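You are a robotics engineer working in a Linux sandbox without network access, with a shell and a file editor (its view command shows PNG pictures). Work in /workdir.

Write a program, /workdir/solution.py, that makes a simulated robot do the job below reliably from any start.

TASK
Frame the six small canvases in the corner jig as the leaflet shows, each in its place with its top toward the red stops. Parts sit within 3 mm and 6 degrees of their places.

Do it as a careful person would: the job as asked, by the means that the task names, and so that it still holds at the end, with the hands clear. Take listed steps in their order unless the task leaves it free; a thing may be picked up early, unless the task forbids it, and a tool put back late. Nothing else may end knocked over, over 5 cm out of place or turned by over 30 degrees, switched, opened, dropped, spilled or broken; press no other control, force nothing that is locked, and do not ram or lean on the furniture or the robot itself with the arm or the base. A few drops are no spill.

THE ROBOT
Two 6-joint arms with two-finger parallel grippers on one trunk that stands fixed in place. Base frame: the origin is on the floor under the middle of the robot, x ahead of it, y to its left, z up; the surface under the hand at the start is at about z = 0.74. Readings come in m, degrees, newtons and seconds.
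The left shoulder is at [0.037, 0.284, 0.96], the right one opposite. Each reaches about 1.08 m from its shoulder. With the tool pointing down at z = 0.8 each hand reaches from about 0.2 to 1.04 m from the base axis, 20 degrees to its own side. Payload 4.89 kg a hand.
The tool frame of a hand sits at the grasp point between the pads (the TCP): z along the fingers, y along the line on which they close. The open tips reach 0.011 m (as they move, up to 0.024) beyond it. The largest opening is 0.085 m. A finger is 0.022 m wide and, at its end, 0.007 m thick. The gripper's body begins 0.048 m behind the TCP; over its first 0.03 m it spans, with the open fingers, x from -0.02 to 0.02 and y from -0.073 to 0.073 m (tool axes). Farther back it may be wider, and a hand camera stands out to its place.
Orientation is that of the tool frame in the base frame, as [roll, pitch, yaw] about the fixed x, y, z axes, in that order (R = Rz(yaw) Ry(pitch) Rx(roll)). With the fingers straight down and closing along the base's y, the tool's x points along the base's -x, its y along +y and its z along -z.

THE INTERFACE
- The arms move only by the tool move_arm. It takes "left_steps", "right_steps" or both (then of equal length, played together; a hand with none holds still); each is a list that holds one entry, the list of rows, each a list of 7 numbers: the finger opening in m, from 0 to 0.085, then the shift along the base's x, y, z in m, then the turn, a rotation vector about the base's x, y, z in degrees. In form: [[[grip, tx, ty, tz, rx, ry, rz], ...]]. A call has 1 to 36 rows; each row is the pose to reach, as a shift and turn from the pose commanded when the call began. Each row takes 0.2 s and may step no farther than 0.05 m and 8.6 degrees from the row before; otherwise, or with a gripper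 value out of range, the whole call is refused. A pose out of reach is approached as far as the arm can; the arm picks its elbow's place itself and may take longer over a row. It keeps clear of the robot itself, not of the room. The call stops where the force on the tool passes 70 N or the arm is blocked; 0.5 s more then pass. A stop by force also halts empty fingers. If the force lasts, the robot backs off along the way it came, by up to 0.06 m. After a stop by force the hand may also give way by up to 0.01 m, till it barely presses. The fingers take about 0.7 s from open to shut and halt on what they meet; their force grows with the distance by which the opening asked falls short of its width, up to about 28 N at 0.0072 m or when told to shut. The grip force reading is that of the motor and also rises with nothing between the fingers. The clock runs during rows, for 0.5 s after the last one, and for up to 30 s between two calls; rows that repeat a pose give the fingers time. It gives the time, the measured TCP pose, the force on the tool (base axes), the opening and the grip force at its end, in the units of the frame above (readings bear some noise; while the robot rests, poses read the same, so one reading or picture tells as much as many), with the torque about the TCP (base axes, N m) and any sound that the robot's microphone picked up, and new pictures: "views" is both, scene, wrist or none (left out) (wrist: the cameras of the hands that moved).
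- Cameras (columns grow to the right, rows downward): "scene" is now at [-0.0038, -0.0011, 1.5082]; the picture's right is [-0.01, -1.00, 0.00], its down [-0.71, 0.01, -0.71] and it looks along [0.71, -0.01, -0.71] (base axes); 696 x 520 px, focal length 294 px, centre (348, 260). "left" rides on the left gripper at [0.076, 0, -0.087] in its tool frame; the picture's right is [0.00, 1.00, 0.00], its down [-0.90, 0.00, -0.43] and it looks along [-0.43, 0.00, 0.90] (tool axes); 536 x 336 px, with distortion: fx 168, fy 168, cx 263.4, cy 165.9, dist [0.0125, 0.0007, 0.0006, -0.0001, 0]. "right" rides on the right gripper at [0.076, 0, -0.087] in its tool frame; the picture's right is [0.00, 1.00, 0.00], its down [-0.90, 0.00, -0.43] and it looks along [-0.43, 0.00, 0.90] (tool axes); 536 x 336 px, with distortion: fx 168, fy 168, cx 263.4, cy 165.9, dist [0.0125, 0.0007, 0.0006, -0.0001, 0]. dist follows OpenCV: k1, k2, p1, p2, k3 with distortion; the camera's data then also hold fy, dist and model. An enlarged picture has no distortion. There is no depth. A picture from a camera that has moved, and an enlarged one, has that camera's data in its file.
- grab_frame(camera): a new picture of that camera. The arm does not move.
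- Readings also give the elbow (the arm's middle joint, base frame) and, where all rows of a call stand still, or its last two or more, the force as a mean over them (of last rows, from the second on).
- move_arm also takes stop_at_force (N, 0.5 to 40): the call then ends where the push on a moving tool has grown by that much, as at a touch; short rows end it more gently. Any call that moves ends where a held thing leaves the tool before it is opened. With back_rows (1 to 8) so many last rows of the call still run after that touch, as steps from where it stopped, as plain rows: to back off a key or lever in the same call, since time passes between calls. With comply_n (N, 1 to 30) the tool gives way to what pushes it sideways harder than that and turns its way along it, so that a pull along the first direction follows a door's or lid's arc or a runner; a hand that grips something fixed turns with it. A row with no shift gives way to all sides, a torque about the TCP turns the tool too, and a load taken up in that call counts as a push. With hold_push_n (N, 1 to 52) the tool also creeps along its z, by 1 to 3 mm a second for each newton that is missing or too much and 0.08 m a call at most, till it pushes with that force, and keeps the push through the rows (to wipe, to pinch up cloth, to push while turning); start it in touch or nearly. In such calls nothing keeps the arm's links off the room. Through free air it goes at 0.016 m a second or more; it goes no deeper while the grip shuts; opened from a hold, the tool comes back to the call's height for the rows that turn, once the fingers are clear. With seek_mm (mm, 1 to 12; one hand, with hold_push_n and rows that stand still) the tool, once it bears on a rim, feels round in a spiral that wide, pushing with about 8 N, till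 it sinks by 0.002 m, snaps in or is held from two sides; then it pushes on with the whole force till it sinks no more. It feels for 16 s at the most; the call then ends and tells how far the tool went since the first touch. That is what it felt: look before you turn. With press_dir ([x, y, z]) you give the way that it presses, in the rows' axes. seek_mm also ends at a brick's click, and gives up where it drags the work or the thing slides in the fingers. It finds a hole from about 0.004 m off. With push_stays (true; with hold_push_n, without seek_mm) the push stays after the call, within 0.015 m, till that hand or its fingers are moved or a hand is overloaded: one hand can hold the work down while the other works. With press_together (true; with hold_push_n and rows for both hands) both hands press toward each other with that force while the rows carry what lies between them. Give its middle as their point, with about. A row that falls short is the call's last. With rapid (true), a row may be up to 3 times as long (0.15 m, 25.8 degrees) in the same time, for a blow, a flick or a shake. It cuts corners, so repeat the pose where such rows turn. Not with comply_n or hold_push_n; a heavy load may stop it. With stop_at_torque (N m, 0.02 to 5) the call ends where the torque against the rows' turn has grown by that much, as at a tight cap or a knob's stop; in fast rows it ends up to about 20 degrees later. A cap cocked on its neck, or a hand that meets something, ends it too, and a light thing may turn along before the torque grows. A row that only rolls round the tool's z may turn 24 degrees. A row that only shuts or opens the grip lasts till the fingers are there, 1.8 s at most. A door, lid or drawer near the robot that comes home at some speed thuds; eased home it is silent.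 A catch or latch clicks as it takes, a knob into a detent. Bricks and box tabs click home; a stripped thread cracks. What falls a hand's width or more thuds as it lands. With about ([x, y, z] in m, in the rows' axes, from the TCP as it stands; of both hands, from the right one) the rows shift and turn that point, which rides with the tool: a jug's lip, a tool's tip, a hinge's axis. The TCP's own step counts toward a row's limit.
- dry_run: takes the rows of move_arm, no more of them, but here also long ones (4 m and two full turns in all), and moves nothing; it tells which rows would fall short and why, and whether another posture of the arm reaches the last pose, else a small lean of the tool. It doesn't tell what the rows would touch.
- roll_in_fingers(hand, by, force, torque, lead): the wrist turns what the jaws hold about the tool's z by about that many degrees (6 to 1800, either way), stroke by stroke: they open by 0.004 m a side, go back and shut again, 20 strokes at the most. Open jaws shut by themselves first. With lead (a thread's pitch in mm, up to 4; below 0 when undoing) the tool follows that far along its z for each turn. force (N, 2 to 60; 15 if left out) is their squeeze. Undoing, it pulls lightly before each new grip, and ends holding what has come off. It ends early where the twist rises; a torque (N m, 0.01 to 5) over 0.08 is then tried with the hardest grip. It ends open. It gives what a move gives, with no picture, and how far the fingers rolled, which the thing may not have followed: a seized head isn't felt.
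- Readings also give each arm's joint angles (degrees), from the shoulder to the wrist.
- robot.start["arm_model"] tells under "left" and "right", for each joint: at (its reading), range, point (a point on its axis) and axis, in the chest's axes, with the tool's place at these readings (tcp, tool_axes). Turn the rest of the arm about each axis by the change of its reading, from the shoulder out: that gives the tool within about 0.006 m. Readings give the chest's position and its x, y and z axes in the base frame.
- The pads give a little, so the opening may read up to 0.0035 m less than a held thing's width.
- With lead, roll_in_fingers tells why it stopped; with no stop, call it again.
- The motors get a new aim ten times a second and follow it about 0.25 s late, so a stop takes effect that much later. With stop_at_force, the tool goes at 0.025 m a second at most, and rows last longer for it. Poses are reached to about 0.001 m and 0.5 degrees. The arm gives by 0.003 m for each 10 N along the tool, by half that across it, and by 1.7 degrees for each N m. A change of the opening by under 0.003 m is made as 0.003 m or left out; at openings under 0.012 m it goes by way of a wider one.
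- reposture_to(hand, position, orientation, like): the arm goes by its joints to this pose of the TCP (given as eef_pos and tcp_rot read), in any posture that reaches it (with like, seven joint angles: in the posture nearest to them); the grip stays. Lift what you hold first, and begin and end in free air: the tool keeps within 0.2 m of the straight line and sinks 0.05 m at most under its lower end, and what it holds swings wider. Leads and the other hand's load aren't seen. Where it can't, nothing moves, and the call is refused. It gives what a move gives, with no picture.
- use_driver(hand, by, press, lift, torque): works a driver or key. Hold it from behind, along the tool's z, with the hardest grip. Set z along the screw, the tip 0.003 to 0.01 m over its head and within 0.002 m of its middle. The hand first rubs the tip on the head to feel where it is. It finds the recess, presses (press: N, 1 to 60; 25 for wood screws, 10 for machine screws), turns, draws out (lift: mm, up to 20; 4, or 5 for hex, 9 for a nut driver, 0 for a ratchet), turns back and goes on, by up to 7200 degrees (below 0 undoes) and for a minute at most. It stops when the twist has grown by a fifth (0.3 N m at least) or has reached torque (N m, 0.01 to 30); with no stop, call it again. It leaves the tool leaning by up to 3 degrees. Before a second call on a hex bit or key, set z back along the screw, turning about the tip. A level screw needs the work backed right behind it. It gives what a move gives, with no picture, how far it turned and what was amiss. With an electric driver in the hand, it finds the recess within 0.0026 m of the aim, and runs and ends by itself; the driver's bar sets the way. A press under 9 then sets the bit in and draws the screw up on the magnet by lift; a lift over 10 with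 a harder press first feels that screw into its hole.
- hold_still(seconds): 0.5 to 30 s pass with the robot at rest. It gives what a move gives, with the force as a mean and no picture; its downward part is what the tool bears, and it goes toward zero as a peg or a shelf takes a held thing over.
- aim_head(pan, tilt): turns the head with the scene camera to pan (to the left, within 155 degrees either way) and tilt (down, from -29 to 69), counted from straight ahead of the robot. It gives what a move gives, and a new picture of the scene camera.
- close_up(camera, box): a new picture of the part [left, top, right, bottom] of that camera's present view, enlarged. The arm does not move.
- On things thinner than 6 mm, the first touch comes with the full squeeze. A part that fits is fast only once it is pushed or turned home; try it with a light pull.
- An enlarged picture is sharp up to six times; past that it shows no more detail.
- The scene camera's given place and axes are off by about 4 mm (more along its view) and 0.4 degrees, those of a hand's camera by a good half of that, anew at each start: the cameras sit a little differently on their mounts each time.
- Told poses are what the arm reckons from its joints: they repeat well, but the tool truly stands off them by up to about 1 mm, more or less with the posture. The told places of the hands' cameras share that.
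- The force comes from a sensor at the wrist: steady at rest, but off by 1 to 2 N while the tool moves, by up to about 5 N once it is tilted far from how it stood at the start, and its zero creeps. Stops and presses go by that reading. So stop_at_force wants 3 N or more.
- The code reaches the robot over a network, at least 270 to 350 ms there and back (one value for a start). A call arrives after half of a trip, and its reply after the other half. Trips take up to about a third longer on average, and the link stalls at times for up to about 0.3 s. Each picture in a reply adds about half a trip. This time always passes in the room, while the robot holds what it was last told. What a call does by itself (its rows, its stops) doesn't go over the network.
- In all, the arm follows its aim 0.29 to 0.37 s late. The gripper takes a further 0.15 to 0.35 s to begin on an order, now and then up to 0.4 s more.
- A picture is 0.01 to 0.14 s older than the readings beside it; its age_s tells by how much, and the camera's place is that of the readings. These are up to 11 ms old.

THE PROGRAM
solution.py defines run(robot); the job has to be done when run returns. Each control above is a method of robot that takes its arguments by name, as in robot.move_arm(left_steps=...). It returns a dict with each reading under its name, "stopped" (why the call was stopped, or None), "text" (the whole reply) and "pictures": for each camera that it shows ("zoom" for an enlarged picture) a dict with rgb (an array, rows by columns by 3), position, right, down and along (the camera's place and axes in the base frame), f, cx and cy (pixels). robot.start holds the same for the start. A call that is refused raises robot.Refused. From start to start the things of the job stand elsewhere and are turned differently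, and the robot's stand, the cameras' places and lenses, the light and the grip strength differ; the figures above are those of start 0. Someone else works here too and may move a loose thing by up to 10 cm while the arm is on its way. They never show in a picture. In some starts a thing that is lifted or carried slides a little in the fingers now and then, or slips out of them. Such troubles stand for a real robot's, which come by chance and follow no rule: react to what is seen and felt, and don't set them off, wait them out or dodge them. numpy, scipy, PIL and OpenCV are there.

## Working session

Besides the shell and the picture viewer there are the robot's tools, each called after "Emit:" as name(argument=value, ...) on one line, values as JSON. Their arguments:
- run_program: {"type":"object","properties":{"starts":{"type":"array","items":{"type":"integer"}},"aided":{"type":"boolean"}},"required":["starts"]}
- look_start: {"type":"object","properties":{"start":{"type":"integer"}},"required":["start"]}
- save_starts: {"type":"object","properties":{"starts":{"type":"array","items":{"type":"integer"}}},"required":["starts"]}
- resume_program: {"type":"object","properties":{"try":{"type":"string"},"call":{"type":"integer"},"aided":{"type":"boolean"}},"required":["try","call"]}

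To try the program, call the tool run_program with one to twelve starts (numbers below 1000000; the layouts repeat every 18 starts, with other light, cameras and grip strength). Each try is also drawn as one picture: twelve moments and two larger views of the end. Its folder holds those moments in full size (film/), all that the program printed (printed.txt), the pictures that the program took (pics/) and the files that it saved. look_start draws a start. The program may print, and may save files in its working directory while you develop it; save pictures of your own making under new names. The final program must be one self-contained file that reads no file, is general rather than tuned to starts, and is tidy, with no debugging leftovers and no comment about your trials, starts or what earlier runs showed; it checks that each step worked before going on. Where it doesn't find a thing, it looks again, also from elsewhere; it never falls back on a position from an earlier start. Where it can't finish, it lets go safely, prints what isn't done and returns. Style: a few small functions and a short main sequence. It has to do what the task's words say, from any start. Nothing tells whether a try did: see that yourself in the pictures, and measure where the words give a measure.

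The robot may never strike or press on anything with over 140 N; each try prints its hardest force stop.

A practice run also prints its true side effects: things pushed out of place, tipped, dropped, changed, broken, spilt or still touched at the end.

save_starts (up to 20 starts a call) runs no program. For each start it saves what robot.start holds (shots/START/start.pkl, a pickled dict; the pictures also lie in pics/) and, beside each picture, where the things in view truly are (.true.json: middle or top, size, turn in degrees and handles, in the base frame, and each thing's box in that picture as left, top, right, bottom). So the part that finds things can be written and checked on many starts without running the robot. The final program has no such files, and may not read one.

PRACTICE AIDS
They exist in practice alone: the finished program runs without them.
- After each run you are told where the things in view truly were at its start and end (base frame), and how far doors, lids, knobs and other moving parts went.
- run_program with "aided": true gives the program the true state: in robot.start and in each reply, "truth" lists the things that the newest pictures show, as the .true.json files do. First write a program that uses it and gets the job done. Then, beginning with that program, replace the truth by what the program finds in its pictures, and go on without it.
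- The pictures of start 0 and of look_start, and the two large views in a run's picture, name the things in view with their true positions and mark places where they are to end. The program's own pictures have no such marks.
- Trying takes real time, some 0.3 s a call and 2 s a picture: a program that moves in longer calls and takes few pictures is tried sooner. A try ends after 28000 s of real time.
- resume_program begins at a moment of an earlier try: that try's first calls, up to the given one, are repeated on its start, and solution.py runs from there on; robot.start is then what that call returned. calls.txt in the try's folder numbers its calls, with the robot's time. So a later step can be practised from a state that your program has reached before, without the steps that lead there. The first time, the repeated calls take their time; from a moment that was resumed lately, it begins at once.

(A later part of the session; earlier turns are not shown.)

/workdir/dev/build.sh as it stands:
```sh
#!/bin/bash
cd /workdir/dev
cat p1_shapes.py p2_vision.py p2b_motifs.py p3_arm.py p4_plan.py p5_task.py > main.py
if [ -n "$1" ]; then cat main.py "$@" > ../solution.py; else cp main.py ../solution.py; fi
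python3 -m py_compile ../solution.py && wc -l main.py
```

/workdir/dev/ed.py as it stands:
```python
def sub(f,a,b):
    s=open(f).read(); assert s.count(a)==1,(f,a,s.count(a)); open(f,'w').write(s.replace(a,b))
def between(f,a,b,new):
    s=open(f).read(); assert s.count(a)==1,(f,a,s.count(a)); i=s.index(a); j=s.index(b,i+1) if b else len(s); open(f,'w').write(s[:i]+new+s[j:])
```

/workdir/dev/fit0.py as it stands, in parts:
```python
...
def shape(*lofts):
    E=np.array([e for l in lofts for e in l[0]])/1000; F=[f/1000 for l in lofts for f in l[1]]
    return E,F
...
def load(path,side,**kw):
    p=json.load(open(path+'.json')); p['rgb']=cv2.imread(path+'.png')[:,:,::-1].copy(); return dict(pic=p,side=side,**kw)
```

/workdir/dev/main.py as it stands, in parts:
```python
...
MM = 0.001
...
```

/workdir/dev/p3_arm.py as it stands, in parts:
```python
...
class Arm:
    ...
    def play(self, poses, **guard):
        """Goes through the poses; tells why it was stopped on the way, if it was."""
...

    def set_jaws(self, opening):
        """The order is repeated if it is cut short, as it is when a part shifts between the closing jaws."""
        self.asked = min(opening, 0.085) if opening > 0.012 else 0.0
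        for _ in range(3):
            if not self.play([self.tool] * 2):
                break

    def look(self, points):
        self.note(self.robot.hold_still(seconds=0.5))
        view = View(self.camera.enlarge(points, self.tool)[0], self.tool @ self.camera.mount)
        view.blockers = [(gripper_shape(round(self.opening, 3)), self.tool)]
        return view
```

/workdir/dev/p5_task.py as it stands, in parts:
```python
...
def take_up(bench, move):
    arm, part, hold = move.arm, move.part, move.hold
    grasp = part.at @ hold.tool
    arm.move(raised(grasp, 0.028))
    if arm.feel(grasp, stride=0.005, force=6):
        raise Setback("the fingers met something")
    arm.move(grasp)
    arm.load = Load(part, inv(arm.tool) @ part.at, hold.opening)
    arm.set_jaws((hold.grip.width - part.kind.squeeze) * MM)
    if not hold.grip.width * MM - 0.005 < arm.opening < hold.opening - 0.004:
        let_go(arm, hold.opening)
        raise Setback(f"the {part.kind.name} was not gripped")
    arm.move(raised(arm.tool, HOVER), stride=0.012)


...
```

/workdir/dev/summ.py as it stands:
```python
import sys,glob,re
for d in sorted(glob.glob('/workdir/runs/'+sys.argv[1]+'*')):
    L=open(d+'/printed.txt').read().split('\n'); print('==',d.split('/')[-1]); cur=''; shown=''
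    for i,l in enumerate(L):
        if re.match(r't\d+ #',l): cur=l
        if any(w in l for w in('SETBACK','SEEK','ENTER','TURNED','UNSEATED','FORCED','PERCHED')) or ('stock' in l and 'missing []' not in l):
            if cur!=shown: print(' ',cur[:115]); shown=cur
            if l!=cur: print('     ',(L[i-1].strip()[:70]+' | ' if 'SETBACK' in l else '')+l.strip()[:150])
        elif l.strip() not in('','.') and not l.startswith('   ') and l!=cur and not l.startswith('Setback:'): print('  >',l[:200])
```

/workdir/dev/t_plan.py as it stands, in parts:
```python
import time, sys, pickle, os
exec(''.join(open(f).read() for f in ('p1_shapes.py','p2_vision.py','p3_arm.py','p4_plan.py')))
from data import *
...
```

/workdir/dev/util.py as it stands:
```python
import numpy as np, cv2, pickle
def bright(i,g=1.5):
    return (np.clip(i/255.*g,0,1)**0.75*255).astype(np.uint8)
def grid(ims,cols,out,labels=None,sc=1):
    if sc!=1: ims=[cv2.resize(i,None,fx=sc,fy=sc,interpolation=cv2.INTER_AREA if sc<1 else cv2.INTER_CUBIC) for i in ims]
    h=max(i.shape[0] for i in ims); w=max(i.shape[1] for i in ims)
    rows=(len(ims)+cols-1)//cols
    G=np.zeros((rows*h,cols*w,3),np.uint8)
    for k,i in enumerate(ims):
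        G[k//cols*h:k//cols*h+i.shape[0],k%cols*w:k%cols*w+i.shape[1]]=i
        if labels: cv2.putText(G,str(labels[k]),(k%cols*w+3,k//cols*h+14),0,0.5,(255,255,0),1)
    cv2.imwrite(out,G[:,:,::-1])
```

```bash
cd /workdir/dev; python3 - <<'E'
from ed import *
between('p3_arm.py',"    def set_jaws(self","    def look(self",'''    def set_jaws(self, opening):
        self.asked = min(opening, 0.085) if opening > 0.012 else 0.0
        return self.play([self.tool] * 2)

    def grip(self, opening):
        """Begins anew if the closing is cut short, as it is when a part shifts between the jaws."""
        wide = self.asked
        for _ in range(4):
            if not self.set_jaws(opening):
                return
            self.set_jaws(wide)

''')
sub('p5_task.py',"    arm.set_jaws((hold.grip.width - part.kind.squeeze) * MM)","    arm.grip((hold.grip.width - part.kind.squeeze) * MM)")
E
./build.sh dbg.py; cat t_plan.py
```

```text
1379 main.py
import time, sys, pickle, os
exec(''.join(open(f).read() for f in ('p1_shapes.py','p2_vision.py','p3_arm.py','p4_plan.py')))
from data import *
class R: start=pickle.load(open('/workdir/shots/0/start.pkl','rb'))
def bench_for(s):
    f=f'/tmp/bench{s}.pkl'
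    if not os.path.exists(f):
        D=survey(s); full=View(D['full'],told_pose(D['full'])); v=View(stitch(D['tiles']),told_pose(D['tiles'][0]))
        low,high=find_table(full); jig=find_jig(v,low,high); lf,_=fit(full,LEAFLET,jig@pose(.16,0,-PLATE),leeway(70,130,rz=8))
        v.blockers=[(LEAFLET_SHADE,lf)]
        F=find_parts(v,Finder(v,low-.03,high+.03),[q.kind for q in SEATS],[footprint(JIG.shape,jig)])
        P=[]
        for k,at in F:
            t=min(D['truth'],key=lambda t:np.linalg.norm(at[:2,3]-t['centre'][:2])); m=None
            if k is CANVAS:
                m=t['name'].split()[0]
                if abs(wrap(yaw_of(at)-t['yaw']))>90: at=at@pose(yaw=180)
            at[2,3]=TABLE_Z; P.append((k.name,at,m))
        pickle.dump((low,high,jig,lf,P),open(f,'wb'))
    b=Bench(R); b.low,b.high,b.jig,b.leaflet,P=pickle.load(open(f,'rb'))
    b.relief=relief_of(b)
    K={k.name:k for k in (LONG_BAR,SHORT_BAR,KEY,BATTEN,CANVAS)}
    b.parts=[Part(K[n],at,None,m) for n,at,m in P]
    for a in b.arms: a.tool=a.home
    return b
def simulate(b,verbose=False):
    log=[]
    for step in STEPS:
        for _ in range(14):
            seats=[q for q in step if not b.in_seat(q)]
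            if not seats: break
            try: m=next_move(b)
            except Setback as e:
                log.append('FAIL '+str(e)+str([p.at[:2,3].round(3) for p in b.parts if not p.seat and any(q.takes(p) for q in seats)])); break
            a=m.arm; g,a.opening=m.part.at@m.hold.tool,m.hold.opening; lean=round(np.arcsin(m.hold.tool[2,0])/DEG); tag=''
            for o in b.arms:
                if o is not a: o.tool=o.home
            try:
                r=route(Obstacles(b),a,raised(g,HOVER)); a.tool=raised(g,HOVER); a.opening=m.hold.grip.width*MM
                a.load=Load(m.part,inv(m.hold.tool),0); r2=route(Obstacles(b,m.part),a,raised(m.goal@m.hold.tool,HOVER)); a.load=None
                tag='v'*(len(r2)-3)
            except Setback as e: tag='NOROUTE'
            a.tool=raised(m.goal@m.hold.tool,HOVER); m.part.at=m.goal; m.part.seat=m.seat
            log.append((m.part.motif or m.part.kind.name)[:3]+a.side[0].upper()+('%+d'%lean if lean else '')+('s%d'%m.hold.skew if m.hold.skew else '')+tag+('' if m.seat else '>'))
    return log
if __name__=='__main__':
    for s in map(int,sys.argv[1:]):
        b=bench_for(s); t0=time.time(); log=simulate(b); print(s,round(time.time()-t0),'leaf',(inv(b.jig)@b.leaflet)[0,3].round(3),' '.join(log),flush=True)
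```

Emit:
run_program(starts=[11,12,14,15,16,17], aided=true)

```text
start 11: the program ran to its end; ended at 1057 s after 590 calls; force stops 0; side effects: none; picture: runs/024_start11/film.png
truly, at the start (base frame, m): long frame bar middle [0.66, 0.09, 0.752], turned -1.0 degrees; short frame bar middle [0.684, 0.159, 0.752], turned 1.0 degrees; long frame bar middle [0.659, -0.307, 0.752], turned 1.0 degrees; short frame bar middle [0.665, -0.371, 0.752], turned 0.0 degrees; bow tie key middle [0.856, -0.465, 0.747], turned -162.0 degrees; bow tie key middle [0.834, -0.298, 0.747], turned 38.0 degrees; bow tie key middle [0.989, 0.331, 0.747], turned -19.0 degrees; bow tie key middle [0.698, 0.304, 0.747], turned -49.0 degrees; mounting batten middle [0.648, 0.236, 0.748], turned 4.0 degrees; mounting batten middle [0.63, -0.483, 0.748], turned -1.0 degrees; dandelion canvas middle [0.788, -0.529, 0.751], turned -25.0 degrees; zebra canvas middle [0.838, -0.358, 0.748], turned -87.0 degrees; ladybird canvas middle [0.72, 0.377, 0.751], turned 50.0 degrees; leopard canvas middle [0.893, 0.259, 0.748], turned 60.0 degrees; ginkgo canvas middle [0.95, -0.431, 0.748], turned -44.0 degrees; knot canvas middle [0.843, 0.173, 0.75], turned -89.0 degrees
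truly, at the end (base frame, m): long frame bar middle [0.636, -0.105, 0.761], turned -90.0 degrees; short frame bar middle [0.716, -0.01, 0.761], turned 180.0 degrees; long frame bar middle [0.794, -0.105, 0.761], turned 90.0 degrees; short frame bar middle [0.715, -0.2, 0.761], turned 0.0 degrees; bow tie key middle [0.644, -0.018, 0.756], turned -136.0 degrees; bow tie key middle [0.786, -0.192, 0.756], turned 45.0 degrees; bow tie key middle [0.644, -0.192, 0.756], turned -44.0 degrees; bow tie key middle [0.787, -0.018, 0.756], turned -45.0 degrees; mounting batten middle [0.673, -0.105, 0.765], turned -90.0 degrees; mounting batten middle [0.758, -0.105, 0.765], turned 90.0 degrees; dandelion canvas middle [0.758, -0.039, 0.776], turned -90.0 degrees; zebra canvas middle [0.757, -0.105, 0.773], turned -90.0 degrees; ladybird canvas middle [0.757, -0.171, 0.776], turned -90.0 degrees; leopard canvas middle [0.673, -0.039, 0.773], turned -90.0 degrees; ginkgo canvas middle [0.673, -0.105, 0.773], turned -90.0 degrees; knot canvas middle [0.673, -0.171, 0.775], turned -90.0 degrees
                                                                                                                                                                                                                                                                                                                                                                                                                                                                                                                                                                                                                                                                                                                                                                                                                                                                                                                                                                                                                                                                                                                                                                                                                                                                                                                                                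                                                                                                                                                                                                                                                                                                                                                                                                                                                                                                                                                                                                                                                                                                                                                                                                                                                                                                                                                                                                                                                                                                                                                                                                                                                  .

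start 12: the program ran to its end; ended at 4064 s after 1460 calls; force stops 0; side effects: none; picture: runs/024_start12/film.png
truly, at the start (base frame, m): long frame bar middle [0.77, 0.087, 0.752], turned -1.0 degrees; short frame bar middle [0.717, 0.185, 0.752], turned 4.0 degrees; long frame bar middle [0.603, -0.183, 0.752], turned 93.0 degrees; short frame bar middle [0.747, -0.303, 0.752], turned 28.0 degrees; bow tie key middle [0.745, -0.537, 0.747], turned -96.0 degrees; bow tie key middle [0.591, -0.543, 0.747], turned -162.0 degrees; bow tie key middle [0.791, 0.264, 0.747], turned 75.0 degrees; bow tie key middle [0.932, 0.184, 0.747], turned 130.0 degrees; mounting batten middle [0.634, 0.378, 0.748], turned -79.0 degrees; mounting batten middle [0.74, -0.421, 0.748], turned 3.0 degrees; dandelion canvas middle [0.85, -0.515, 0.751], turned -140.0 degrees; zebra canvas middle [0.899, -0.345, 0.748], turned -93.0 degrees; ladybird canvas middle [0.892, 0.249, 0.751], turned 74.0 degrees; leopard canvas middle [0.918, 0.346, 0.748], turned -26.0 degrees; ginkgo canvas middle [0.989, -0.414, 0.748], turned -90.0 degrees; knot canvas middle [0.803, 0.397, 0.75], turned -65.0 degrees
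truly, at the end (base frame, m): long frame bar middle [0.686, -0.105, 0.761], turned -90.0 degrees; short frame bar middle [0.717, 0.185, 0.752], turned 4.0 degrees; long frame bar middle [0.603, -0.183, 0.752], turned 93.0 degrees; short frame bar middle [0.747, -0.303, 0.752], turned 28.0 degrees; bow tie key middle [0.745, -0.537, 0.747], turned -96.0 degrees; bow tie key middle [0.591, -0.543, 0.747], turned -162.0 degrees; bow tie key middle [0.791, 0.264, 0.747], turned 75.0 degrees; bow tie key middle [0.932, 0.184, 0.747], turned 130.0 degrees; mounting batten middle [0.634, 0.378, 0.748], turned -79.0 degrees; mounting batten middle [0.74, -0.421, 0.748], turned 3.0 degrees; dandelion canvas middle [0.85, -0.515, 0.751], turned -140.0 degrees; zebra canvas middle [0.899, -0.345, 0.748], turned -93.0 degrees; ladybird canvas middle [0.892, 0.249, 0.751], turned 74.0 degrees; leopard canvas middle [0.918, 0.346, 0.748], turned -26.0 degrees; ginkgo canvas middle [0.989, -0.414, 0.748], turned -90.0 degrees; knot canvas middle [0.803, 0.397, 0.75], turned -65.0 degrees
                                                                                                                                                                                                                                                                                                                                                                                                                                                                                                                                                                                                                                                                                                                                                                                                                                                                                                                                                                                                                                                                                                                                                                                                                                                                                                                                                         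                                                                                                                                                                                                                                                                                                                                                                                                                                                                                                                                                                                                                                                                                                                                                                                                                                                                                                                                                                                                                                                                                                                                                                                                                                         .

start 14: the program ran to its end; ended at 859 s after 467 calls; force stops 0; side effects: none; picture: runs/024_start14/film.png
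truly, at the start (base frame, m): long frame bar middle [0.552, -0.011, 0.752], turned 1.0 degrees; short frame bar middle [0.565, 0.058, 0.752], turned 1.0 degrees; long frame bar middle [0.546, -0.368, 0.752], turned 0.0 degrees; short frame bar middle [0.556, -0.456, 0.752], turned -4.0 degrees; bow tie key middle [0.706, -0.402, 0.747], turned -16.0 degrees; bow tie key middle [0.424, -0.555, 0.747], turned 139.0 degrees; bow tie key middle [0.849, 0.089, 0.747], turned -28.0 degrees; bow tie key middle [0.548, 0.283, 0.747], turned 172.0 degrees; mounting batten middle [0.548, 0.172, 0.748], turned 17.0 degrees; mounting batten middle [0.565, -0.55, 0.748], turned 0.0 degrees; dandelion canvas middle [0.474, -0.637, 0.751], turned 142.0 degrees; zebra canvas middle [0.847, -0.477, 0.748], turned 176.0 degrees; ladybird canvas middle [0.739, 0.146, 0.751], turned 89.0 degrees; leopard canvas middle [0.712, 0.27, 0.748], turned -21.0 degrees; ginkgo canvas middle [0.765, -0.586, 0.748], turned 106.0 degrees; knot canvas middle [0.725, -0.008, 0.75], turned -168.0 degrees
truly, at the end (base frame, m): long frame bar middle [0.536, -0.205, 0.761], turned -90.0 degrees; short frame bar middle [0.616, -0.11, 0.761], turned 180.0 degrees; long frame bar middle [0.694, -0.205, 0.761], turned 90.0 degrees; short frame bar middle [0.615, -0.3, 0.761], turned 0.0 degrees; bow tie key middle [0.686, -0.292, 0.756], turned 45.0 degrees; bow tie key middle [0.686, -0.118, 0.756], turned -45.0 degrees; bow tie key middle [0.544, -0.292, 0.756], turned 135.0 degrees; mounting batten middle [0.573, -0.204, 0.765], turned -90.0 degrees; mounting batten middle [0.657, -0.205, 0.765], turned 90.0 degrees; dandelion canvas middle [0.658, -0.139, 0.776], turned -90.0 degrees; zebra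 canvas middle [0.657, -0.205, 0.773], turned -90.0 degrees; ladybird canvas middle [0.657, -0.271, 0.776], turned -90.0 degrees; leopard canvas middle [0.573, -0.138, 0.773], turned -90.0 degrees; ginkgo canvas middle [0.573, -0.204, 0.773], turned -90.0 degrees; knot canvas middle [0.573, -0.27, 0.775], turned -90.0 degrees
                                                                                                                                                                                                                                                                                                                                                                                                                                                                                                                                                                                                                                                                                                                                                                                                                                                                                                                                                                                                                                                                                                                                                                                                                                                                                                                                                                                                                                                                                                                                                                                                                                                                                                                                                                                                                                                                                                                                                                                                                                                                                                                                                        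                                                                                                                                                                                                                                                                                                                                                                                                                                          .

start 15: the program ran to its end; ended at 867 s after 480 calls; force stops 0; side effects: none; picture: runs/024_start15/film.png
truly, at the start (base frame, m): long frame bar middle [0.645, 0.066, 0.752], turned 3.0 degrees; short frame bar middle [0.663, 0.149, 0.752], turned -2.0 degrees; long frame bar middle [0.646, -0.303, 0.752], turned -3.0 degrees; short frame bar middle [0.656, -0.379, 0.752], turned -4.0 degrees; bow tie key middle [0.727, -0.516, 0.747], turned -176.0 degrees; bow tie key middle [0.655, -0.511, 0.747], turned -35.0 degrees; bow tie key middle [0.796, 0.098, 0.747], turned 75.0 degrees; bow tie key middle [0.559, 0.303, 0.747], turned 17.0 degrees; mounting batten middle [0.635, 0.236, 0.748], turned -1.0 degrees; mounting batten middle [0.682, -0.455, 0.748], turned 2.0 degrees; dandelion canvas middle [0.815, -0.312, 0.751], turned 2.0 degrees; zebra canvas middle [0.982, -0.413, 0.748], turned 98.0 degrees; ladybird canvas middle [0.662, 0.364, 0.751], turned 96.0 degrees; leopard canvas middle [0.839, 0.301, 0.748], turned 100.0 degrees; ginkgo canvas middle [0.871, -0.395, 0.748], turned -101.0 degrees; knot canvas middle [0.822, 0.181, 0.75], turned -42.0 degrees
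truly, at the end (base frame, m): long frame bar middle [0.636, -0.105, 0.761], turned -90.0 degrees; short frame bar middle [0.715, -0.01, 0.761], turned 180.0 degrees; long frame bar middle [0.794, -0.105, 0.761], turned 90.0 degrees; short frame bar middle [0.715, -0.2, 0.761], turned 0.0 degrees; bow tie key middle [0.644, -0.018, 0.756], turned -135.0 degrees; bow tie key middle [0.786, -0.192, 0.756], turned 45.0 degrees; bow tie key middle [0.644, -0.192, 0.756], turned -43.0 degrees; mounting batten middle [0.673, -0.105, 0.765], turned -90.0 degrees; mounting batten middle [0.757, -0.105, 0.765], turned 90.0 degrees; dandelion canvas middle [0.757, -0.039, 0.776], turned -90.0 degrees; zebra canvas middle [0.757, -0.105, 0.773], turned 90.0 degrees; ladybird canvas middle [0.757, -0.171, 0.776], turned -90.0 degrees; leopard canvas middle [0.673, -0.039, 0.773], turned -90.0 degrees; ginkgo canvas middle [0.673, -0.105, 0.773], turned -90.0 degrees; knot canvas middle [0.673, -0.171, 0.775], turned -90.0 degrees
                                                                                                                                                                                                                                                                                                                                                                                                                                                                                                                                                                                                                                                                                                                                                                                                                                                                                                                                                                                                                                                                                                                                                                                                                                                                                                                                                                                                                  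                                                                                                                                                                                                                                                                                                                                                                                                                                                                                                                                                                                                                                                                                                                                                                                                                                                                                                                                                                                                                                                                                                                                                                                .

start 16: the program ran to its end; ended at 988 s after 553 calls; force stops 0; side effects: none; picture: runs/024_start16/film.png
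truly, at the start (base frame, m): long frame bar middle [0.597, -0.043, 0.752], turned -85.0 degrees; short frame bar middle [0.705, 0.139, 0.752], turned -4.0 degrees; long frame bar middle [0.715, -0.305, 0.752], turned -3.0 degrees; short frame bar middle [0.715, -0.371, 0.752], turned 0.0 degrees; bow tie key middle [0.603, -0.243, 0.747], turned 73.0 degrees; bow tie key middle [0.806, -0.554, 0.747], turned 48.0 degrees; bow tie key middle [0.682, 0.329, 0.747], turned -66.0 degrees; bow tie key middle [0.597, 0.289, 0.747], turned 157.0 degrees; mounting batten middle [0.722, 0.436, 0.748], turned -153.0 degrees; mounting batten middle [0.693, -0.452, 0.748], turned 2.0 degrees; dandelion canvas middle [0.982, -0.511, 0.751], turned 30.0 degrees; zebra canvas middle [0.946, -0.339, 0.748], turned -102.0 degrees; ladybird canvas middle [0.788, 0.274, 0.751], turned 73.0 degrees; leopard canvas middle [1.073, 0.365, 0.748], turned 60.0 degrees; ginkgo canvas middle [0.881, -0.434, 0.748], turned -79.0 degrees; knot canvas middle [0.913, 0.269, 0.75], turned -7.0 degrees
truly, at the end (base frame, m): long frame bar middle [0.686, -0.105, 0.761], turned -90.0 degrees; short frame bar middle [0.765, -0.01, 0.761], turned -180.0 degrees; long frame bar middle [0.844, -0.105, 0.761], turned 90.0 degrees; short frame bar middle [0.765, -0.2, 0.761], turned 0.0 degrees; bow tie key middle [0.836, -0.192, 0.756], turned 45.0 degrees; bow tie key middle [0.836, -0.018, 0.756], turned -45.0 degrees; bow tie key middle [0.694, -0.192, 0.756], turned 137.0 degrees; mounting batten middle [0.723, -0.105, 0.765], turned 90.0 degrees; mounting batten middle [0.807, -0.104, 0.765], turned 90.0 degrees; dandelion canvas middle [0.806, -0.038, 0.776], turned -90.0 degrees; zebra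 canvas middle [0.807, -0.104, 0.773], turned -90.0 degrees; ladybird canvas middle [0.807, -0.171, 0.776], turned -90.0 degrees; leopard canvas middle [0.723, -0.04, 0.773], turned -90.0 degrees; ginkgo canvas middle [0.723, -0.105, 0.773], turned -90.0 degrees; knot canvas middle [0.723, -0.171, 0.775], turned -90.0 degrees
                                                                                                                                                                                                                                                                                                                                                                                                                                                                                                                                                                                                                                                                                                                                                                                                                                                                                                                                                                                                                                                                                                                                                                                                                                                                                                                                                                                                                                                                                                                                                                                                                                                                                                                                                                                                                                                                                                                                                                                                                                                                                                                                                        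                                                                                                                                                                                                                                                                                                                                                                                                                                          .

start 17: the program ran to its end; ended at 919 s after 519 calls; force stops 0; side effects: none; picture: runs/024_start17/film.png
truly, at the start (base frame, m): long frame bar middle [0.591, 0.079, 0.752], turned 9.0 degrees; short frame bar middle [0.543, 0.178, 0.752], turned 8.0 degrees; long frame bar middle [0.625, -0.291, 0.752], turned 173.0 degrees; short frame bar middle [0.594, -0.367, 0.752], turned 0.0 degrees; bow tie key middle [0.452, -0.491, 0.747], turned 170.0 degrees; bow tie key middle [0.705, -0.536, 0.747], turned -42.0 degrees; bow tie key middle [0.679, 0.278, 0.747], turned 48.0 degrees; bow tie key middle [0.654, 0.328, 0.747], turned -71.0 degrees; mounting batten middle [0.472, 0.376, 0.748], turned 86.0 degrees; mounting batten middle [0.612, -0.445, 0.748], turned 5.0 degrees; dandelion canvas middle [0.802, -0.498, 0.751], turned -70.0 degrees; zebra canvas middle [0.827, -0.392, 0.748], turned -42.0 degrees; ladybird canvas middle [0.758, 0.303, 0.751], turned -54.0 degrees; leopard canvas middle [0.619, 0.422, 0.748], turned 133.0 degrees; ginkgo canvas middle [0.53, -0.54, 0.748], turned -66.0 degrees; knot canvas middle [0.81, 0.197, 0.75], turned 92.0 degrees
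truly, at the end (base frame, m): long frame bar middle [0.536, -0.105, 0.761], turned -90.0 degrees; short frame bar middle [0.614, -0.2, 0.761], turned 0.0 degrees; long frame bar middle [0.694, -0.105, 0.761], turned 90.0 degrees; short frame bar middle [0.614, -0.01, 0.761], turned -180.0 degrees; bow tie key middle [0.544, -0.018, 0.756], turned 45.0 degrees; bow tie key middle [0.685, -0.192, 0.756], turned -136.0 degrees; mounting batten middle [0.572, -0.105, 0.765], turned 90.0 degrees; mounting batten middle [0.656, -0.105, 0.765], turned 90.0 degrees; dandelion canvas middle [0.655, -0.039, 0.776], turned -90.0 degrees; zebra canvas middle [0.655, -0.105, 0.773], turned -90.0 degrees; ladybird canvas middle [0.656, -0.171, 0.776], turned -90.0 degrees; leopard canvas middle [0.572, -0.039, 0.773], turned -90.0 degrees; ginkgo canvas middle [0.572, -0.105, 0.773], turned -90.0 degrees; knot canvas middle [0.572, -0.171, 0.775], turned -90.0 degrees
                                                                                                                                                                                                                                                                                                                                                                                                                                                                                                                                                                                                                                                                                                                                                                                                                                                                                                                                                                                                                                                                                                                                                                                                                                                                                                                                                                                                                                                                                  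                                                                                                                                                                                                                                                                                                                                                                                                                                                                                                                                                                                                                                                                                                                                                                                                                                                                                                                                                                                                                                                                                                                .
```

```bash
cd /workdir/dev; for s in 11 14 15 16 17; do python3 summ.py 024_start$s | grep -v SEEK | cut -c1-200; done; head -42 ../runs/024_start12/printed.txt | cut -c1-190
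```

```text
== 024_start11
  t35 #21 long bar left from [0.66, 0.09] w 10 lean 0 skew 0 to [-0.079, 0.0]  
      #29 guard None z 0.8214 [0.0, 0.3, -0.2]  the held thing left the tool | SETBACK the left arm did not arrive: stopped in row 4 (left hand): the held thing left the tool; the commanded pose is no
  t163 #81 short bar right from [0.665, -0.37] w 10 lean 0 skew 0 to [-0.0, -0.095]  
  t367 #192 bow tie key left from [0.818, 0.091] w 13.6 lean 0 skew 0 to [-0.071, -0.087]  
  t413 #219 bow tie key right from [0.856, -0.465] w 24 lean 12 skew 0 to [0.081, -0.184] STAGE 
      #229 guard None z 0.8128 [0.1, -0.3, -0.6]  the held thing left the to | SETBACK the right arm did not arrive: stopped in row 7 (right hand): the held thing left the tool; the commanded pose is 
  t556 #297 batten right from [0.629, -0.482] w 29.4 lean -21 skew 0 to [-0.058, -0.264] STAGE 
      #306 guard None z 0.8194 [1.0, 0.9, -1.6]  the held thing left the too | SETBACK the right arm did not arrive: stopped in row 4 (right hand): the held thing left the tool; the commanded pose is 
  t881 #482 leopard left from [0.896, 0.259] w 50 lean 0 skew 0 to [-0.042, 0.066]  
      #491 guard None z 0.8262 [-0.1, 0.9, 0.4]  the held thing left the too | SETBACK the left arm did not arrive: stopped in row 15 (left hand): the held thing left the tool; the commanded pose is n
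  > All six canvases are framed.
  > VERDICT OK worst 1.0
  > JIG [0.7159, -0.105, 0.749] -0.1 t 1057.2 cpu 71
== 024_start14
  > All six canvases are framed.
  > VERDICT OK worst 1.5
  > JIG [0.6149, -0.2041, 0.7486] 0.04 t 858.5 cpu 42
== 024_start15
  > All six canvases are framed.
  > VERDICT OK worst 1.1
  > JIG [0.7159, -0.1051, 0.7489] -0.13 t 866.8 cpu 45
== 024_start16
  t629 #346 dandelion right from [0.83, -0.33] w 50 lean 0 skew 0 to [0.042, 0.066]  
      #354 guard None z 0.7731 [0.0, 0.7, -0.3]  the held thing left the too | SETBACK the right arm did not arrive: stopped in row 1 (right hand): the held thing left the tool; the commanded pose is 
  > All six canvases are framed.
  > VERDICT OK worst 2.9
  > JIG [0.7662, -0.1047, 0.7494] -0.46 t 987.4 cpu 48
== 024_start17
  t192 #106 bow tie key left from [0.679, 0.279] w 13.6 lean 0 skew 0 to [-0.071, 0.087]  
      jaws 0.0 asked 0.0 F 19.7 | SETBACK the bow tie key was not gripped
  > All six canvases are framed.
  > VERDICT OK worst 2.4
  > JIG [0.6154, -0.105, 0.7492] 0.06 t 918.5 cpu 51
   fit1 calibrate 0.66 [-0.7 0.8 2.9|-0.0 0.0 0.0] f360
   fit2 check_hand_camera 0.79 [1.2 0.3 -0.2|0.0 0.0 -0.3] f229
   fit3 calibrate 0.56 [-0.2 1.1 -0.8|0.1 -0.0 -0.1] f353
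   fit4 check_hand_camera 0.69 [-0.4 0.4 0.0|0.0 0.0 0.2] f220
   fit5 calibrate 0.75 [-5.0 -0.5 4.8|-0.1 0.0 0.0] f1210
   fit6 set_up 0.85 [2.5 23.0 0.0|0.0 0.0 0.5] f274
   stock 14 missing ['long bar', 'bow tie key'] [('zeb', -0.0), ('kno', 0.1), ('lad', 0.6), ('gin', 0.8), ('dan', 0.38), ('leo', 0.63)]
   fit7 STRAY long bar 0.41 at [0.9, -0.041, 0.768] around [0.76, -0.1] truth [0.77, 0.087, 0.752] off [ 130. -128.   28.] yaw -1.0/90 tilt 0/0
   fit8 look_again 0.45 [-4.9 -0.8 6.4|12.5 3.9 -2.3] f262
   fit9 STRAY bow tie key 0.26 at [0.771, 0.048, 0.764] around [0.76, -0.1] truth [0.932, 0.184, 0.747] off [-159. -129.   17.] yaw 130.0/166 tilt 0/90
   fit10 STRAY long bar 0.36 at [0.642, -0.186, 0.75] around [0.7, -0.06] truth [0.603, -0.183, 0.752] off [38. -4. 10.] yaw 93.0/92 tilt 0/5
   fit11 look_again 0.56 [-1.9 3.3 -8.0|-0.8 3.9 0.3] f274
   fit12 STRAY bow tie key 0.30 at [0.75, -0.082, 0.746] around [0.7, -0.06] truth [0.932, 0.184, 0.747] off [-175. -266.    2.] yaw 130.0/91 tilt 0/69
   fit13 STRAY long bar 0.52 at [0.905, -0.139, 0.753] around [0.85, -0.06] truth [0.77, 0.087, 0.752] off [ 130. -227.   12.] yaw -1.0/-87 tilt 0/24
   fit14 look_again 0.41 [3.9 4.4 -8.0|-10.9 17.6 -5.2] f234
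   fit15 STRAY bow tie key 0.33 at [0.916, -0.191, 0.758] around [0.85, -0.06] truth [0.932, 0.184, 0.747] off [ -16. -375.   18.] yaw 130.0/98 tilt 0/0
   fit16 STRAY long bar 0.39 at [0.88, -0.212, 0.768] around [0.7, -0.21] truth [0.603, -0.183, 0.752] off [279. -29.  28.] yaw 93.0/93 tilt 0/7
   fit17 look_again 0.34 [-5.3 -11.4 1.8|-15.5 21.0 -7.8] f251
   fit18 STRAY bow tie key 0.25 at [0.753, -0.215, 0.749] around [0.7, -0.21] truth [0.745, -0.537, 0.747] off [  6. 324.   9.] yaw -96.0/87 tilt 0/20
   fit19 STRAY long bar 0.49 at [0.907, -0.163, 0.747] around [0.85, -0.21] truth [0.77, 0.087, 0.752] off [ 132. -250.    6.] yaw -1.0/-89 tilt 0/26
   fit20 look_again 0.31 [1.6 -7.9 3.1|-21.6 3.9 -0.6] f229
   fit21 STRAY bow tie key 0.45 at [0.902, -0.343, 0.769] around [0.85, -0.21] truth [0.745, -0.537, 0.747] off [164. 196.  24.] yaw -96.0/-54 tilt 0/76
   fit22 look_again 0.26 [2.7 -4.4 0.7|6.6 -15.7 1.3] f698
   fit23 STRAY long bar 0.16 at [0.824, 0.129, 0.778] around [0.7, 0.09] truth [0.77, 0.087, 0.752] off [54. 42. 38.] yaw -1.0/-175 tilt 0/0
   fit24 STRAY bow tie key 0.45 at [0.702, 0.094, 0.752] around [0.7, 0.09] truth [0.791, 0.264, 0.747] off [ -94. -165.    5.] yaw 75.0/2 tilt 0/91
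   fit25 look_again 0.22 [3.7 0.4 -3.6|-6.6 27.8 9.2] f628
   fit26 STRAY long bar 0.40 at [0.896, -0.022, 0.765] around [0.85, 0.09] truth [0.77, 0.087, 0.752] off [ 126. -108.   25.] yaw -1.0/-92 tilt 0/6
   fit27 look_again 0.35 [-4.4 0.0 -5.4|0.4 -0.3 -0.4] f262
   fit28 STRAY bow tie key 0.34 at [0.898, 0.231, 0.753] around [0.85, 0.09] truth [0.932, 0.184, 0.747] off [-34.  47.  14.] yaw 130.0/33 tilt 0/0
   fit29 STRAY long bar 0.70 at [0.899, -0.068, 0.76] around [1.0, -0.06] truth [0.77, 0.087, 0.752] off [ 134. -154.   19.] yaw -1.0/89 tilt 0/24
   fit30 look_again 0.67 [-2.4 13.2 13.9|11.2 1.3 -1.4] f269
   fit31 STRAY bow tie key 0.56 at [1.133, 0.057, 0.752] around [1.0, -0.06] truth [0.932, 0.184, 0.747] off [ 196. -123.    8.] yaw 130.0/123 tilt 0/69
   fit32 STRAY long bar 0.65 at [0.904, -0.204, 0.752] around [1.0, -0.21] truth [0.603, -0.183, 0.752] off [306. -21.  10.] yaw 93.0/90 tilt 0/26
   fit33 look_again 0.38 [-4.1 3.6 -4.5|1.6 3.1 -2.0] f233
   fit34 STRAY bow tie key 0.52 at [1.137, -0.094, 0.756] around [1.0, -0.21] truth [0.932, 0.184, 0.747] off [ 201. -272.   10.] yaw 130.0/100 tilt 0/79
   fit35 STRAY long bar 0.36 at [0.644, -0.236, 0.754] around [0.7, -0.36] truth [0.603, -0.183, 0.752] off [ 40. -52.  14.] yaw 93.0/94 tilt 0/8
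   fit36 look_again 0.47 [8.0 3.3 -7.4|-0.2 -4.8 -2.1] f273
   fit37 STRAY bow tie key 0.19 at [0.683, -0.373, 0.765] around [0.7, -0.36] truth [0.745, -0.537, 0.747] off [-62. 164.  25.] yaw -96.0/22 tilt 0/2
   fit38 STRAY long bar 0.37 at [0.914, -0.176, 0.779] around [0.85, -0.36] truth [0.77, 0.087, 0.752] off [ 144. -263.   39.] yaw -1.0/90 tilt 0/0
   fit39 look_again 0.26 [6.9 11.3 -3.2|10.4 -2.1 1.7] f236
   fit40 STRAY bow tie key 0.51 at [0.89, -0.344, 0.771] around [0.85, -0.36] truth [0.745, -0.537, 0.747] off [153. 191.  26.] yaw -96.0/80 tilt 0/77
   fit41 look_again 0.35 [-0.2 0.2 3.6|9.5 -1.7 0.7] f755
```

```bash
cd /workdir/dev; python3 - <<'E'
from util import *
d='/workdir/runs/024_start12/'
a=cv2.imread(d+'fit005.jpg')[:,:,::-1]; print(a.shape)
b=cv2.imread(d+'fit011.jpg')[:,:,::-1]; c=cv2.imread(d+'fit010.jpg')[:,:,::-1]
a=cv2.resize(a,None,fx=1400/a.shape[1],fy=1400/a.shape[1],interpolation=cv2.INTER_AREA)
row=np.hstack([cv2.resize(i,(700,int(700*i.shape[0]/i.shape[1])),interpolation=cv2.INTER_AREA)[:430] for i in (c,b)])
cv2.imwrite('/tmp/g.png',np.vstack([a,row])[:,:,::-1])
E
grep -v "STRAY\|look_again" ../runs/024_start12/printed.txt | cut -c1-170 | sed -n 7,60p
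```

```text
(520, 1744, 3)
   stock 14 missing ['long bar', 'bow tie key'] [('zeb', -0.0), ('kno', 0.1), ('lad', 0.6), ('gin', 0.8), ('dan', 0.38), ('leo', 0.63)]
t747 #265 long bar left from [0.766, 0.087] w 10 lean 0 skew 0 to [-0.079, 0.0]  
   fit86 sight 0.81 [-4.1 0.2 -1.7|0.0 0.0 -0.4] f204
   #270 guard 6 z 0.7756 [0.8, -0.5, 1.1]  
   jaws 10.0 asked 0.0 F 30.9
   fit87 measure_hold 0.71 [-0.4 0.4 -0.6|0.2 0.3 -0.2] f180
   fit88 measure_hold 0.73 [-0.3 0.3 -1.5|0.2 -0.4 -0.1] f180
   fit89 measure_seat 0.75 [0.3 -0.7 0.0|0.0 0.0 -0.3] f180
   fit90 measure_hold 0.66 [0.0 0.1 -0.1|0.1 -0.1 -0.1] f180
   fit91 measure_hold 0.66 [0.0 0.1 -0.2|0.2 -0.3 -0.1] f180
   #281 guard 8 z 0.7987 [0.9, -0.6, 0.8]  
   #282 guard 12 z 0.7860 [0.1, 0.7, 4.5]  
   fit92 put_in 0.70 [-0.0 -0.6 -0.4|-0.5 0.3 0.3] f204
   SETBACK no long bar was found within reach
Setback: no long bar was found within reach
   fit93 inspect 0.66 [1.1 -0.2 -0.1|0.0 0.0 -0.1] f229
   fit94 inspect 0.79 [-0.2 0.5 -0.0|0.2 0.2 0.3] f246
   stock 13 missing ['long bar', 'bow tie key'] [('zeb', 0.0), ('kno', 0.09), ('lad', 0.6), ('gin', 0.8), ('dan', 0.38), ('leo', 0.63)]
   SETBACK no long bar was found within reach
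Setback: no long bar was found within reach
   fit172 inspect 0.66 [0.8 0.1 0.1|0.0 0.0 -0.1] f227
   fit173 inspect 0.80 [-0.3 0.4 -0.0|0.2 0.2 0.4] f244
   stock 14 missing ['long bar'] [('zeb', -0.0), ('kno', 0.1), ('lad', 0.6), ('gin', 0.8), ('dan', 0.39), ('leo', 0.63)]
   SETBACK no long bar was found within reach
Setback: no long bar was found within reach
   fit208 inspect 0.64 [1.0 0.1 0.1|0.0 0.0 -0.1] f227
   fit209 inspect 0.81 [-0.3 0.8 -0.1|0.2 0.2 0.4] f245
   stock 13 missing ['long bar', 'bow tie key'] [('zeb', -0.0), ('kno', 0.09), ('lad', 0.6), ('gin', 0.8), ('dan', 0.38), ('leo', 0.63)]
   ENTER long bar in  perched truth [0.686, -0.105, 0.761] off [219. -63.  10.] yaw -90.0/-89 tilt 0/9
t2410 #852 long bar right from [0.907, -0.169] w 10 lean 0 skew 0 to [0.019, 0.177] STAGE PERCHED
   fit274 sight 0.52 [-15.0 5.6 -5.7|7.8 3.3 -0.3] f206
   SETBACK no long bar was found within reach
Setback: no long bar was found within reach
   fit275 inspect 0.65 [1.0 -0.0 -0.0|0.0 0.0 -0.1] f226
   fit276 inspect 0.80 [-0.3 0.6 -0.0|0.2 0.1 0.4] f243
   stock 13 missing ['long bar', 'bow tie key'] [('zeb', -0.0), ('kno', 0.09), ('lad', 0.6), ('gin', 0.8), ('dan', 0.38), ('leo', 0.63)]
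   ENTER bow tie key in  perched truth [0.791, 0.264, 0.747] off [ -1. 124.  26.] yaw 75.0/13 tilt 0/85
t3015 #1072 bow tie key left from [0.79, 0.38] w 13.6 lean -45 skew 0 to [0.019, 0.217] STAGE PERCHED
   fit348 sight 0.53 [0.4 -0.2 1.9|-1.0 7.2 3.0] f997
   #1077 guard 6 z 0.7891 [-0.5, -0.4, 5.0]  
   jaws 0.0 asked 0.0 F 24.3
   SETBACK the bow tie key was not gripped
Setback: the bow tie key was not gripped
   fit349 inspect 0.66 [1.1 -0.2 0.1|0.0 0.0 -0.0] f229
   fit350 inspect 0.81 [-0.2 0.5 -0.1|0.2 0.2 0.4] f245
   stock 13 missing ['long bar', 'bow tie key'] [('zeb', -0.0), ('kno', 0.09), ('lad', 0.6), ('gin', 0.8), ('dan', 0.38), ('leo', 0.63)]
   SETBACK no long bar was found within reach
Setback: no long bar was found within reach
   fit434 inspect 0.65 [1.2 -0.3 0.0|0.0 0.0 -0.0] f225
   fit435 inspect 0.80 [-0.4 0.6 -0.0|0.2 0.0 0.3] f243
   stock 13 missing ['long bar', 'bow tie key'] [('kno', 0.09), ('zeb', 0.0), ('lad', 0.6), ('gin', 0.81), ('dan', 0.38), ('leo', 0.62)]
   ENTER bow tie key in  perched truth [0.791, 0.264, 0.747] off [  5. 125.  27.] yaw 75.0/-16 tilt 0/97
t4034 #1454 bow tie key left from [0.8, 0.383] w 13.6 lean -45 skew 0 to [0.019, 0.217] STAGE PERCHED
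   fit476 sight 0.50 [10.7 -0.6 1.3|3.7 0.7 -0.6] f997
```

View /tmp/g.png

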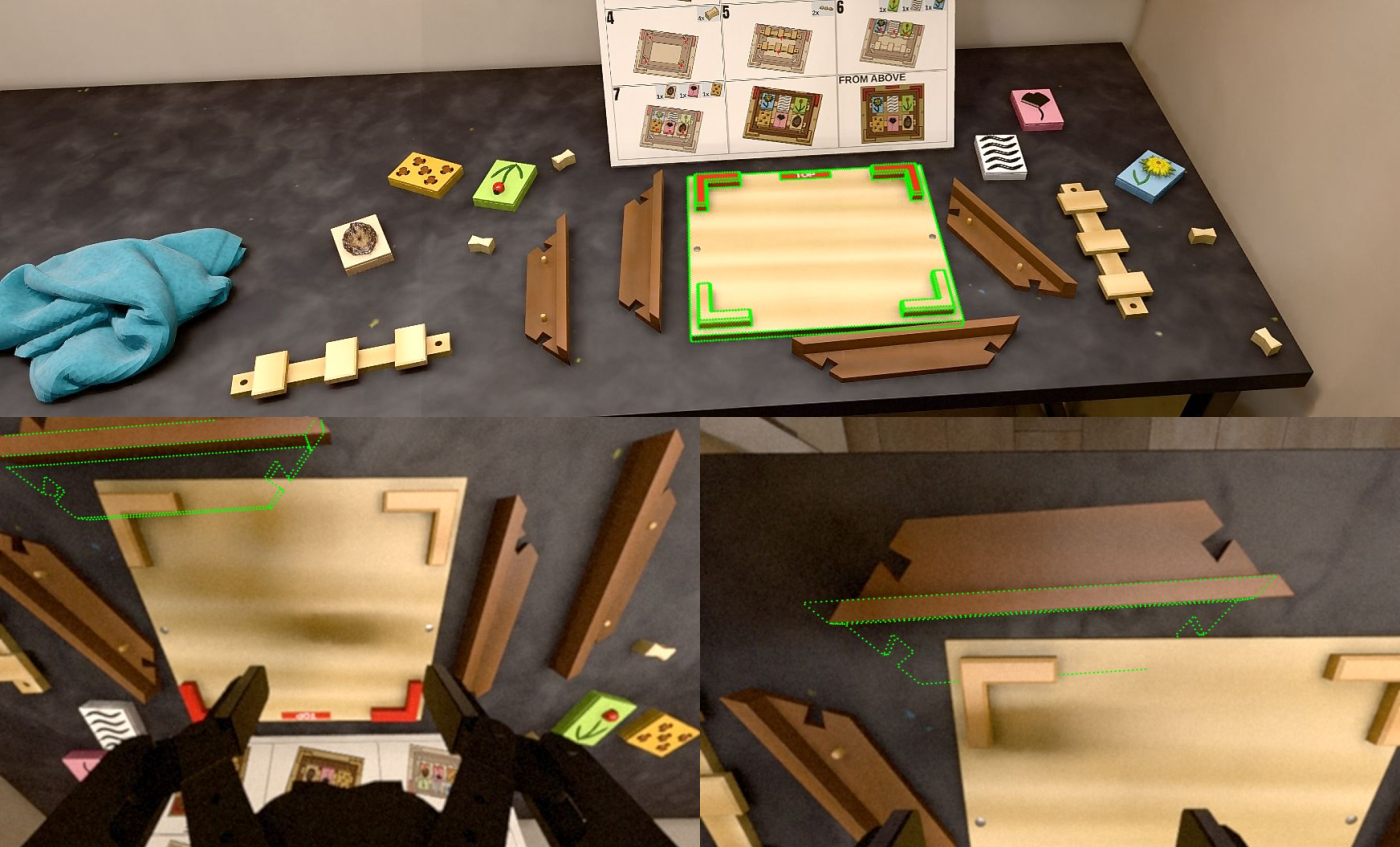

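```bash
cd /workdir/dev; export OMP_NUM_THREADS=1; python3 - <<'E'
import pickle,glob,numpy as np
for f in sorted(glob.glob('/workdir/runs/02[0-4]*/bench.pkl')):
    b=pickle.load(open(f,'rb')); print(f.split('/')[-2],b[0].round(3),b[1].round(3),'depth %.3f'%(b[1][0]-b[0][0]),'jig',b[2][:2,3].round(3),'leaf',(b[3]-b[2])[:2,3].round(3), 'jig-front %.3f'%(b[2][0,3]-b[0][0]))
E
cat data.py; cat t_survey.py; ls ../runs/024_start12/pics | head -14 | tr '\n' ' '
```

```text
020_start13 [ 0.555 -0.629] [1.141 0.599] depth 0.586 jig [ 0.765 -0.154] leaf [ 0.133 -0.006] jig-front 0.210
020_start2 [ 0.505 -0.583] [1.097 0.599] depth 0.592 jig [ 0.716 -0.105] leaf [ 0.143 -0.   ] jig-front 0.211
020_start3 [ 0.555 -0.581] [1.143 0.599] depth 0.588 jig [ 0.765 -0.105] leaf [0.156 0.005] jig-front 0.210
020_start4 [ 0.405 -0.579] [0.995 0.599] depth 0.590 jig [ 0.616 -0.104] leaf [ 0.177 -0.003] jig-front 0.211
021_start3 [ 0.555 -0.581] [1.143 0.599] depth 0.588 jig [ 0.765 -0.106] leaf [0.156 0.005] jig-front 0.210
022_start5 [ 0.553 -0.629] [1.141 0.599] depth 0.588 jig [ 0.765 -0.155] leaf [0.178 0.   ] jig-front 0.212
023_start0 [ 0.553 -0.579] [1.143 0.599] depth 0.590 jig [ 0.766 -0.104] leaf [0.173 0.003] jig-front 0.213
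023_start10 [ 0.503 -0.579] [1.093 0.599] depth 0.590 jig [ 0.715 -0.104] leaf [0.151 0.039] jig-front 0.212
023_start6 [ 0.505 -0.579] [1.093 0.599] depth 0.588 jig [ 0.715 -0.105] leaf [0.144 0.025] jig-front 0.210
023_start7 [ 0.455 -0.631] [1.041 0.599] depth 0.586 jig [ 0.665 -0.154] leaf [ 0.178 -0.   ] jig-front 0.210
023_start8 [ 0.505 -0.579] [1.091 0.599] depth 0.586 jig [ 0.716 -0.105] leaf [ 0.139 -0.023] jig-front 0.211
023_start9 [ 0.555 -0.581] [1.143 0.599] depth 0.588 jig [ 0.765 -0.105] leaf [ 0.177 -0.   ] jig-front 0.210
024_start11 [ 0.507 -0.579] [1.097 0.599] depth 0.590 jig [ 0.716 -0.105] leaf [ 0.178 -0.   ] jig-front 0.209
024_start12 [ 0.633 -0.577] [1.143 0.599] depth 0.510 jig [ 0.765 -0.104] leaf [0.162 0.023] jig-front 0.132
024_start14 [ 0.405 -0.677] [0.993 0.599] depth 0.588 jig [ 0.615 -0.204] leaf [ 0.166 -0.004] jig-front 0.210
024_start15 [ 0.507 -0.581] [1.099 0.599] depth 0.592 jig [ 0.716 -0.105] leaf [0.169 0.001] jig-front 0.209
024_start16 [ 0.559 -0.581] [1.151 0.599] depth 0.592 jig [ 0.766 -0.105] leaf [0.141 0.043] jig-front 0.207
024_start17 [ 0.405 -0.579] [0.995 0.599] depth 0.590 jig [ 0.615 -0.105] leaf [0.159 0.02 ] jig-front 0.210
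import pickle, glob, json, numpy as np
def survey(s):
    D=pickle.load(open(glob.glob(f'/workdir/runs/00[67]_start{s}/survey.pkl')[0],'rb'))
    T={(t['name'],tuple(t['centre'])):t for t in D['truth'] if 'size' in t}
    D['truth']=list(T.values()); return D
import time, sys
exec(open('p1_shapes.py').read()+open('p2_vision.py').read())
from data import *; from util import *
wanted=[k for st in STEPS for k,_,_ in st]
def draw(v,items,img=None):
    img=bright(v.rgb).copy() if img is None else img
    for shape,at,col in items:
        p=apply(at,shape.points); p=p[v.shows(p,[(shape,at)])]
        for x,y in v.project(p): cv2.circle(img,(int(x*8+.5),int(y*8+.5)),5,col,-1,cv2.LINE_AA,3)
    return img
if __name__=='__main__':
  for s in map(int,sys.argv[1:]):
    D=survey(s); t0=time.time(); full=View(D['full']); v=View(stitch(D['tiles']))
    low,high=find_table(full); jig,sj=find_jig(v,low,high); lf,sl=find_leaflet(full,jig)
    shadow=apply(lf,LEAFLET.corners); eye=v.camera[:3,3]; shadow=eye+(shadow-eye)*((TABLE_Z-eye[2])/(shadow[:,2:]-eye[2]))
    taken=[footprint(JIG.shape,jig),cv2.convexHull(np.float32(shadow[:,:2]/MM))]
    F=find_parts(v,Finder(v,low-.03,high+.03),wanted,taken)
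    print(s,'table',low.round(3),high.round(3),'jig',jig[:2,3].round(3),round(yaw_of(jig),1),round(sj,2),'leaf',(inv(jig)@lf)[:2,3].round(3),round(yaw_of(lf),1),round(sl,2),'t',round(time.time()-t0,1))
    out={};n=0;items=[(JIG.shape,jig,(0,255,255))]
    for k,at,sc in F:
        t=min(D['truth'],key=lambda t:np.linalg.norm(at[:2,3]-t['centre'][:2])); d=np.linalg.norm(at[:2,3]-t['centre'][:2])
        ok=d<0.035 and k.name.split()[0] in t['name']; n+=ok
        out.setdefault(k.name[:4],[]).append('%.2f'%sc+('' if ok else '!'))
        items.append((k.shape,at,(0,255,0) if ok else (255,0,0)))
    print('   ',n,out, len(D['truth']))
    cv2.imwrite(f'/tmp/sv{s}.png',draw(v,items)[:,:,::-1])
000_left.json 000_left.png 000_right.json 000_right.png 000_scene.json 000_scene.png 003_scene.json 003_scene.png 004_zoom.json 004_zoom.png 005_zoom.json 005_zoom.png 006_zoom.json 006_zoom.png 
```

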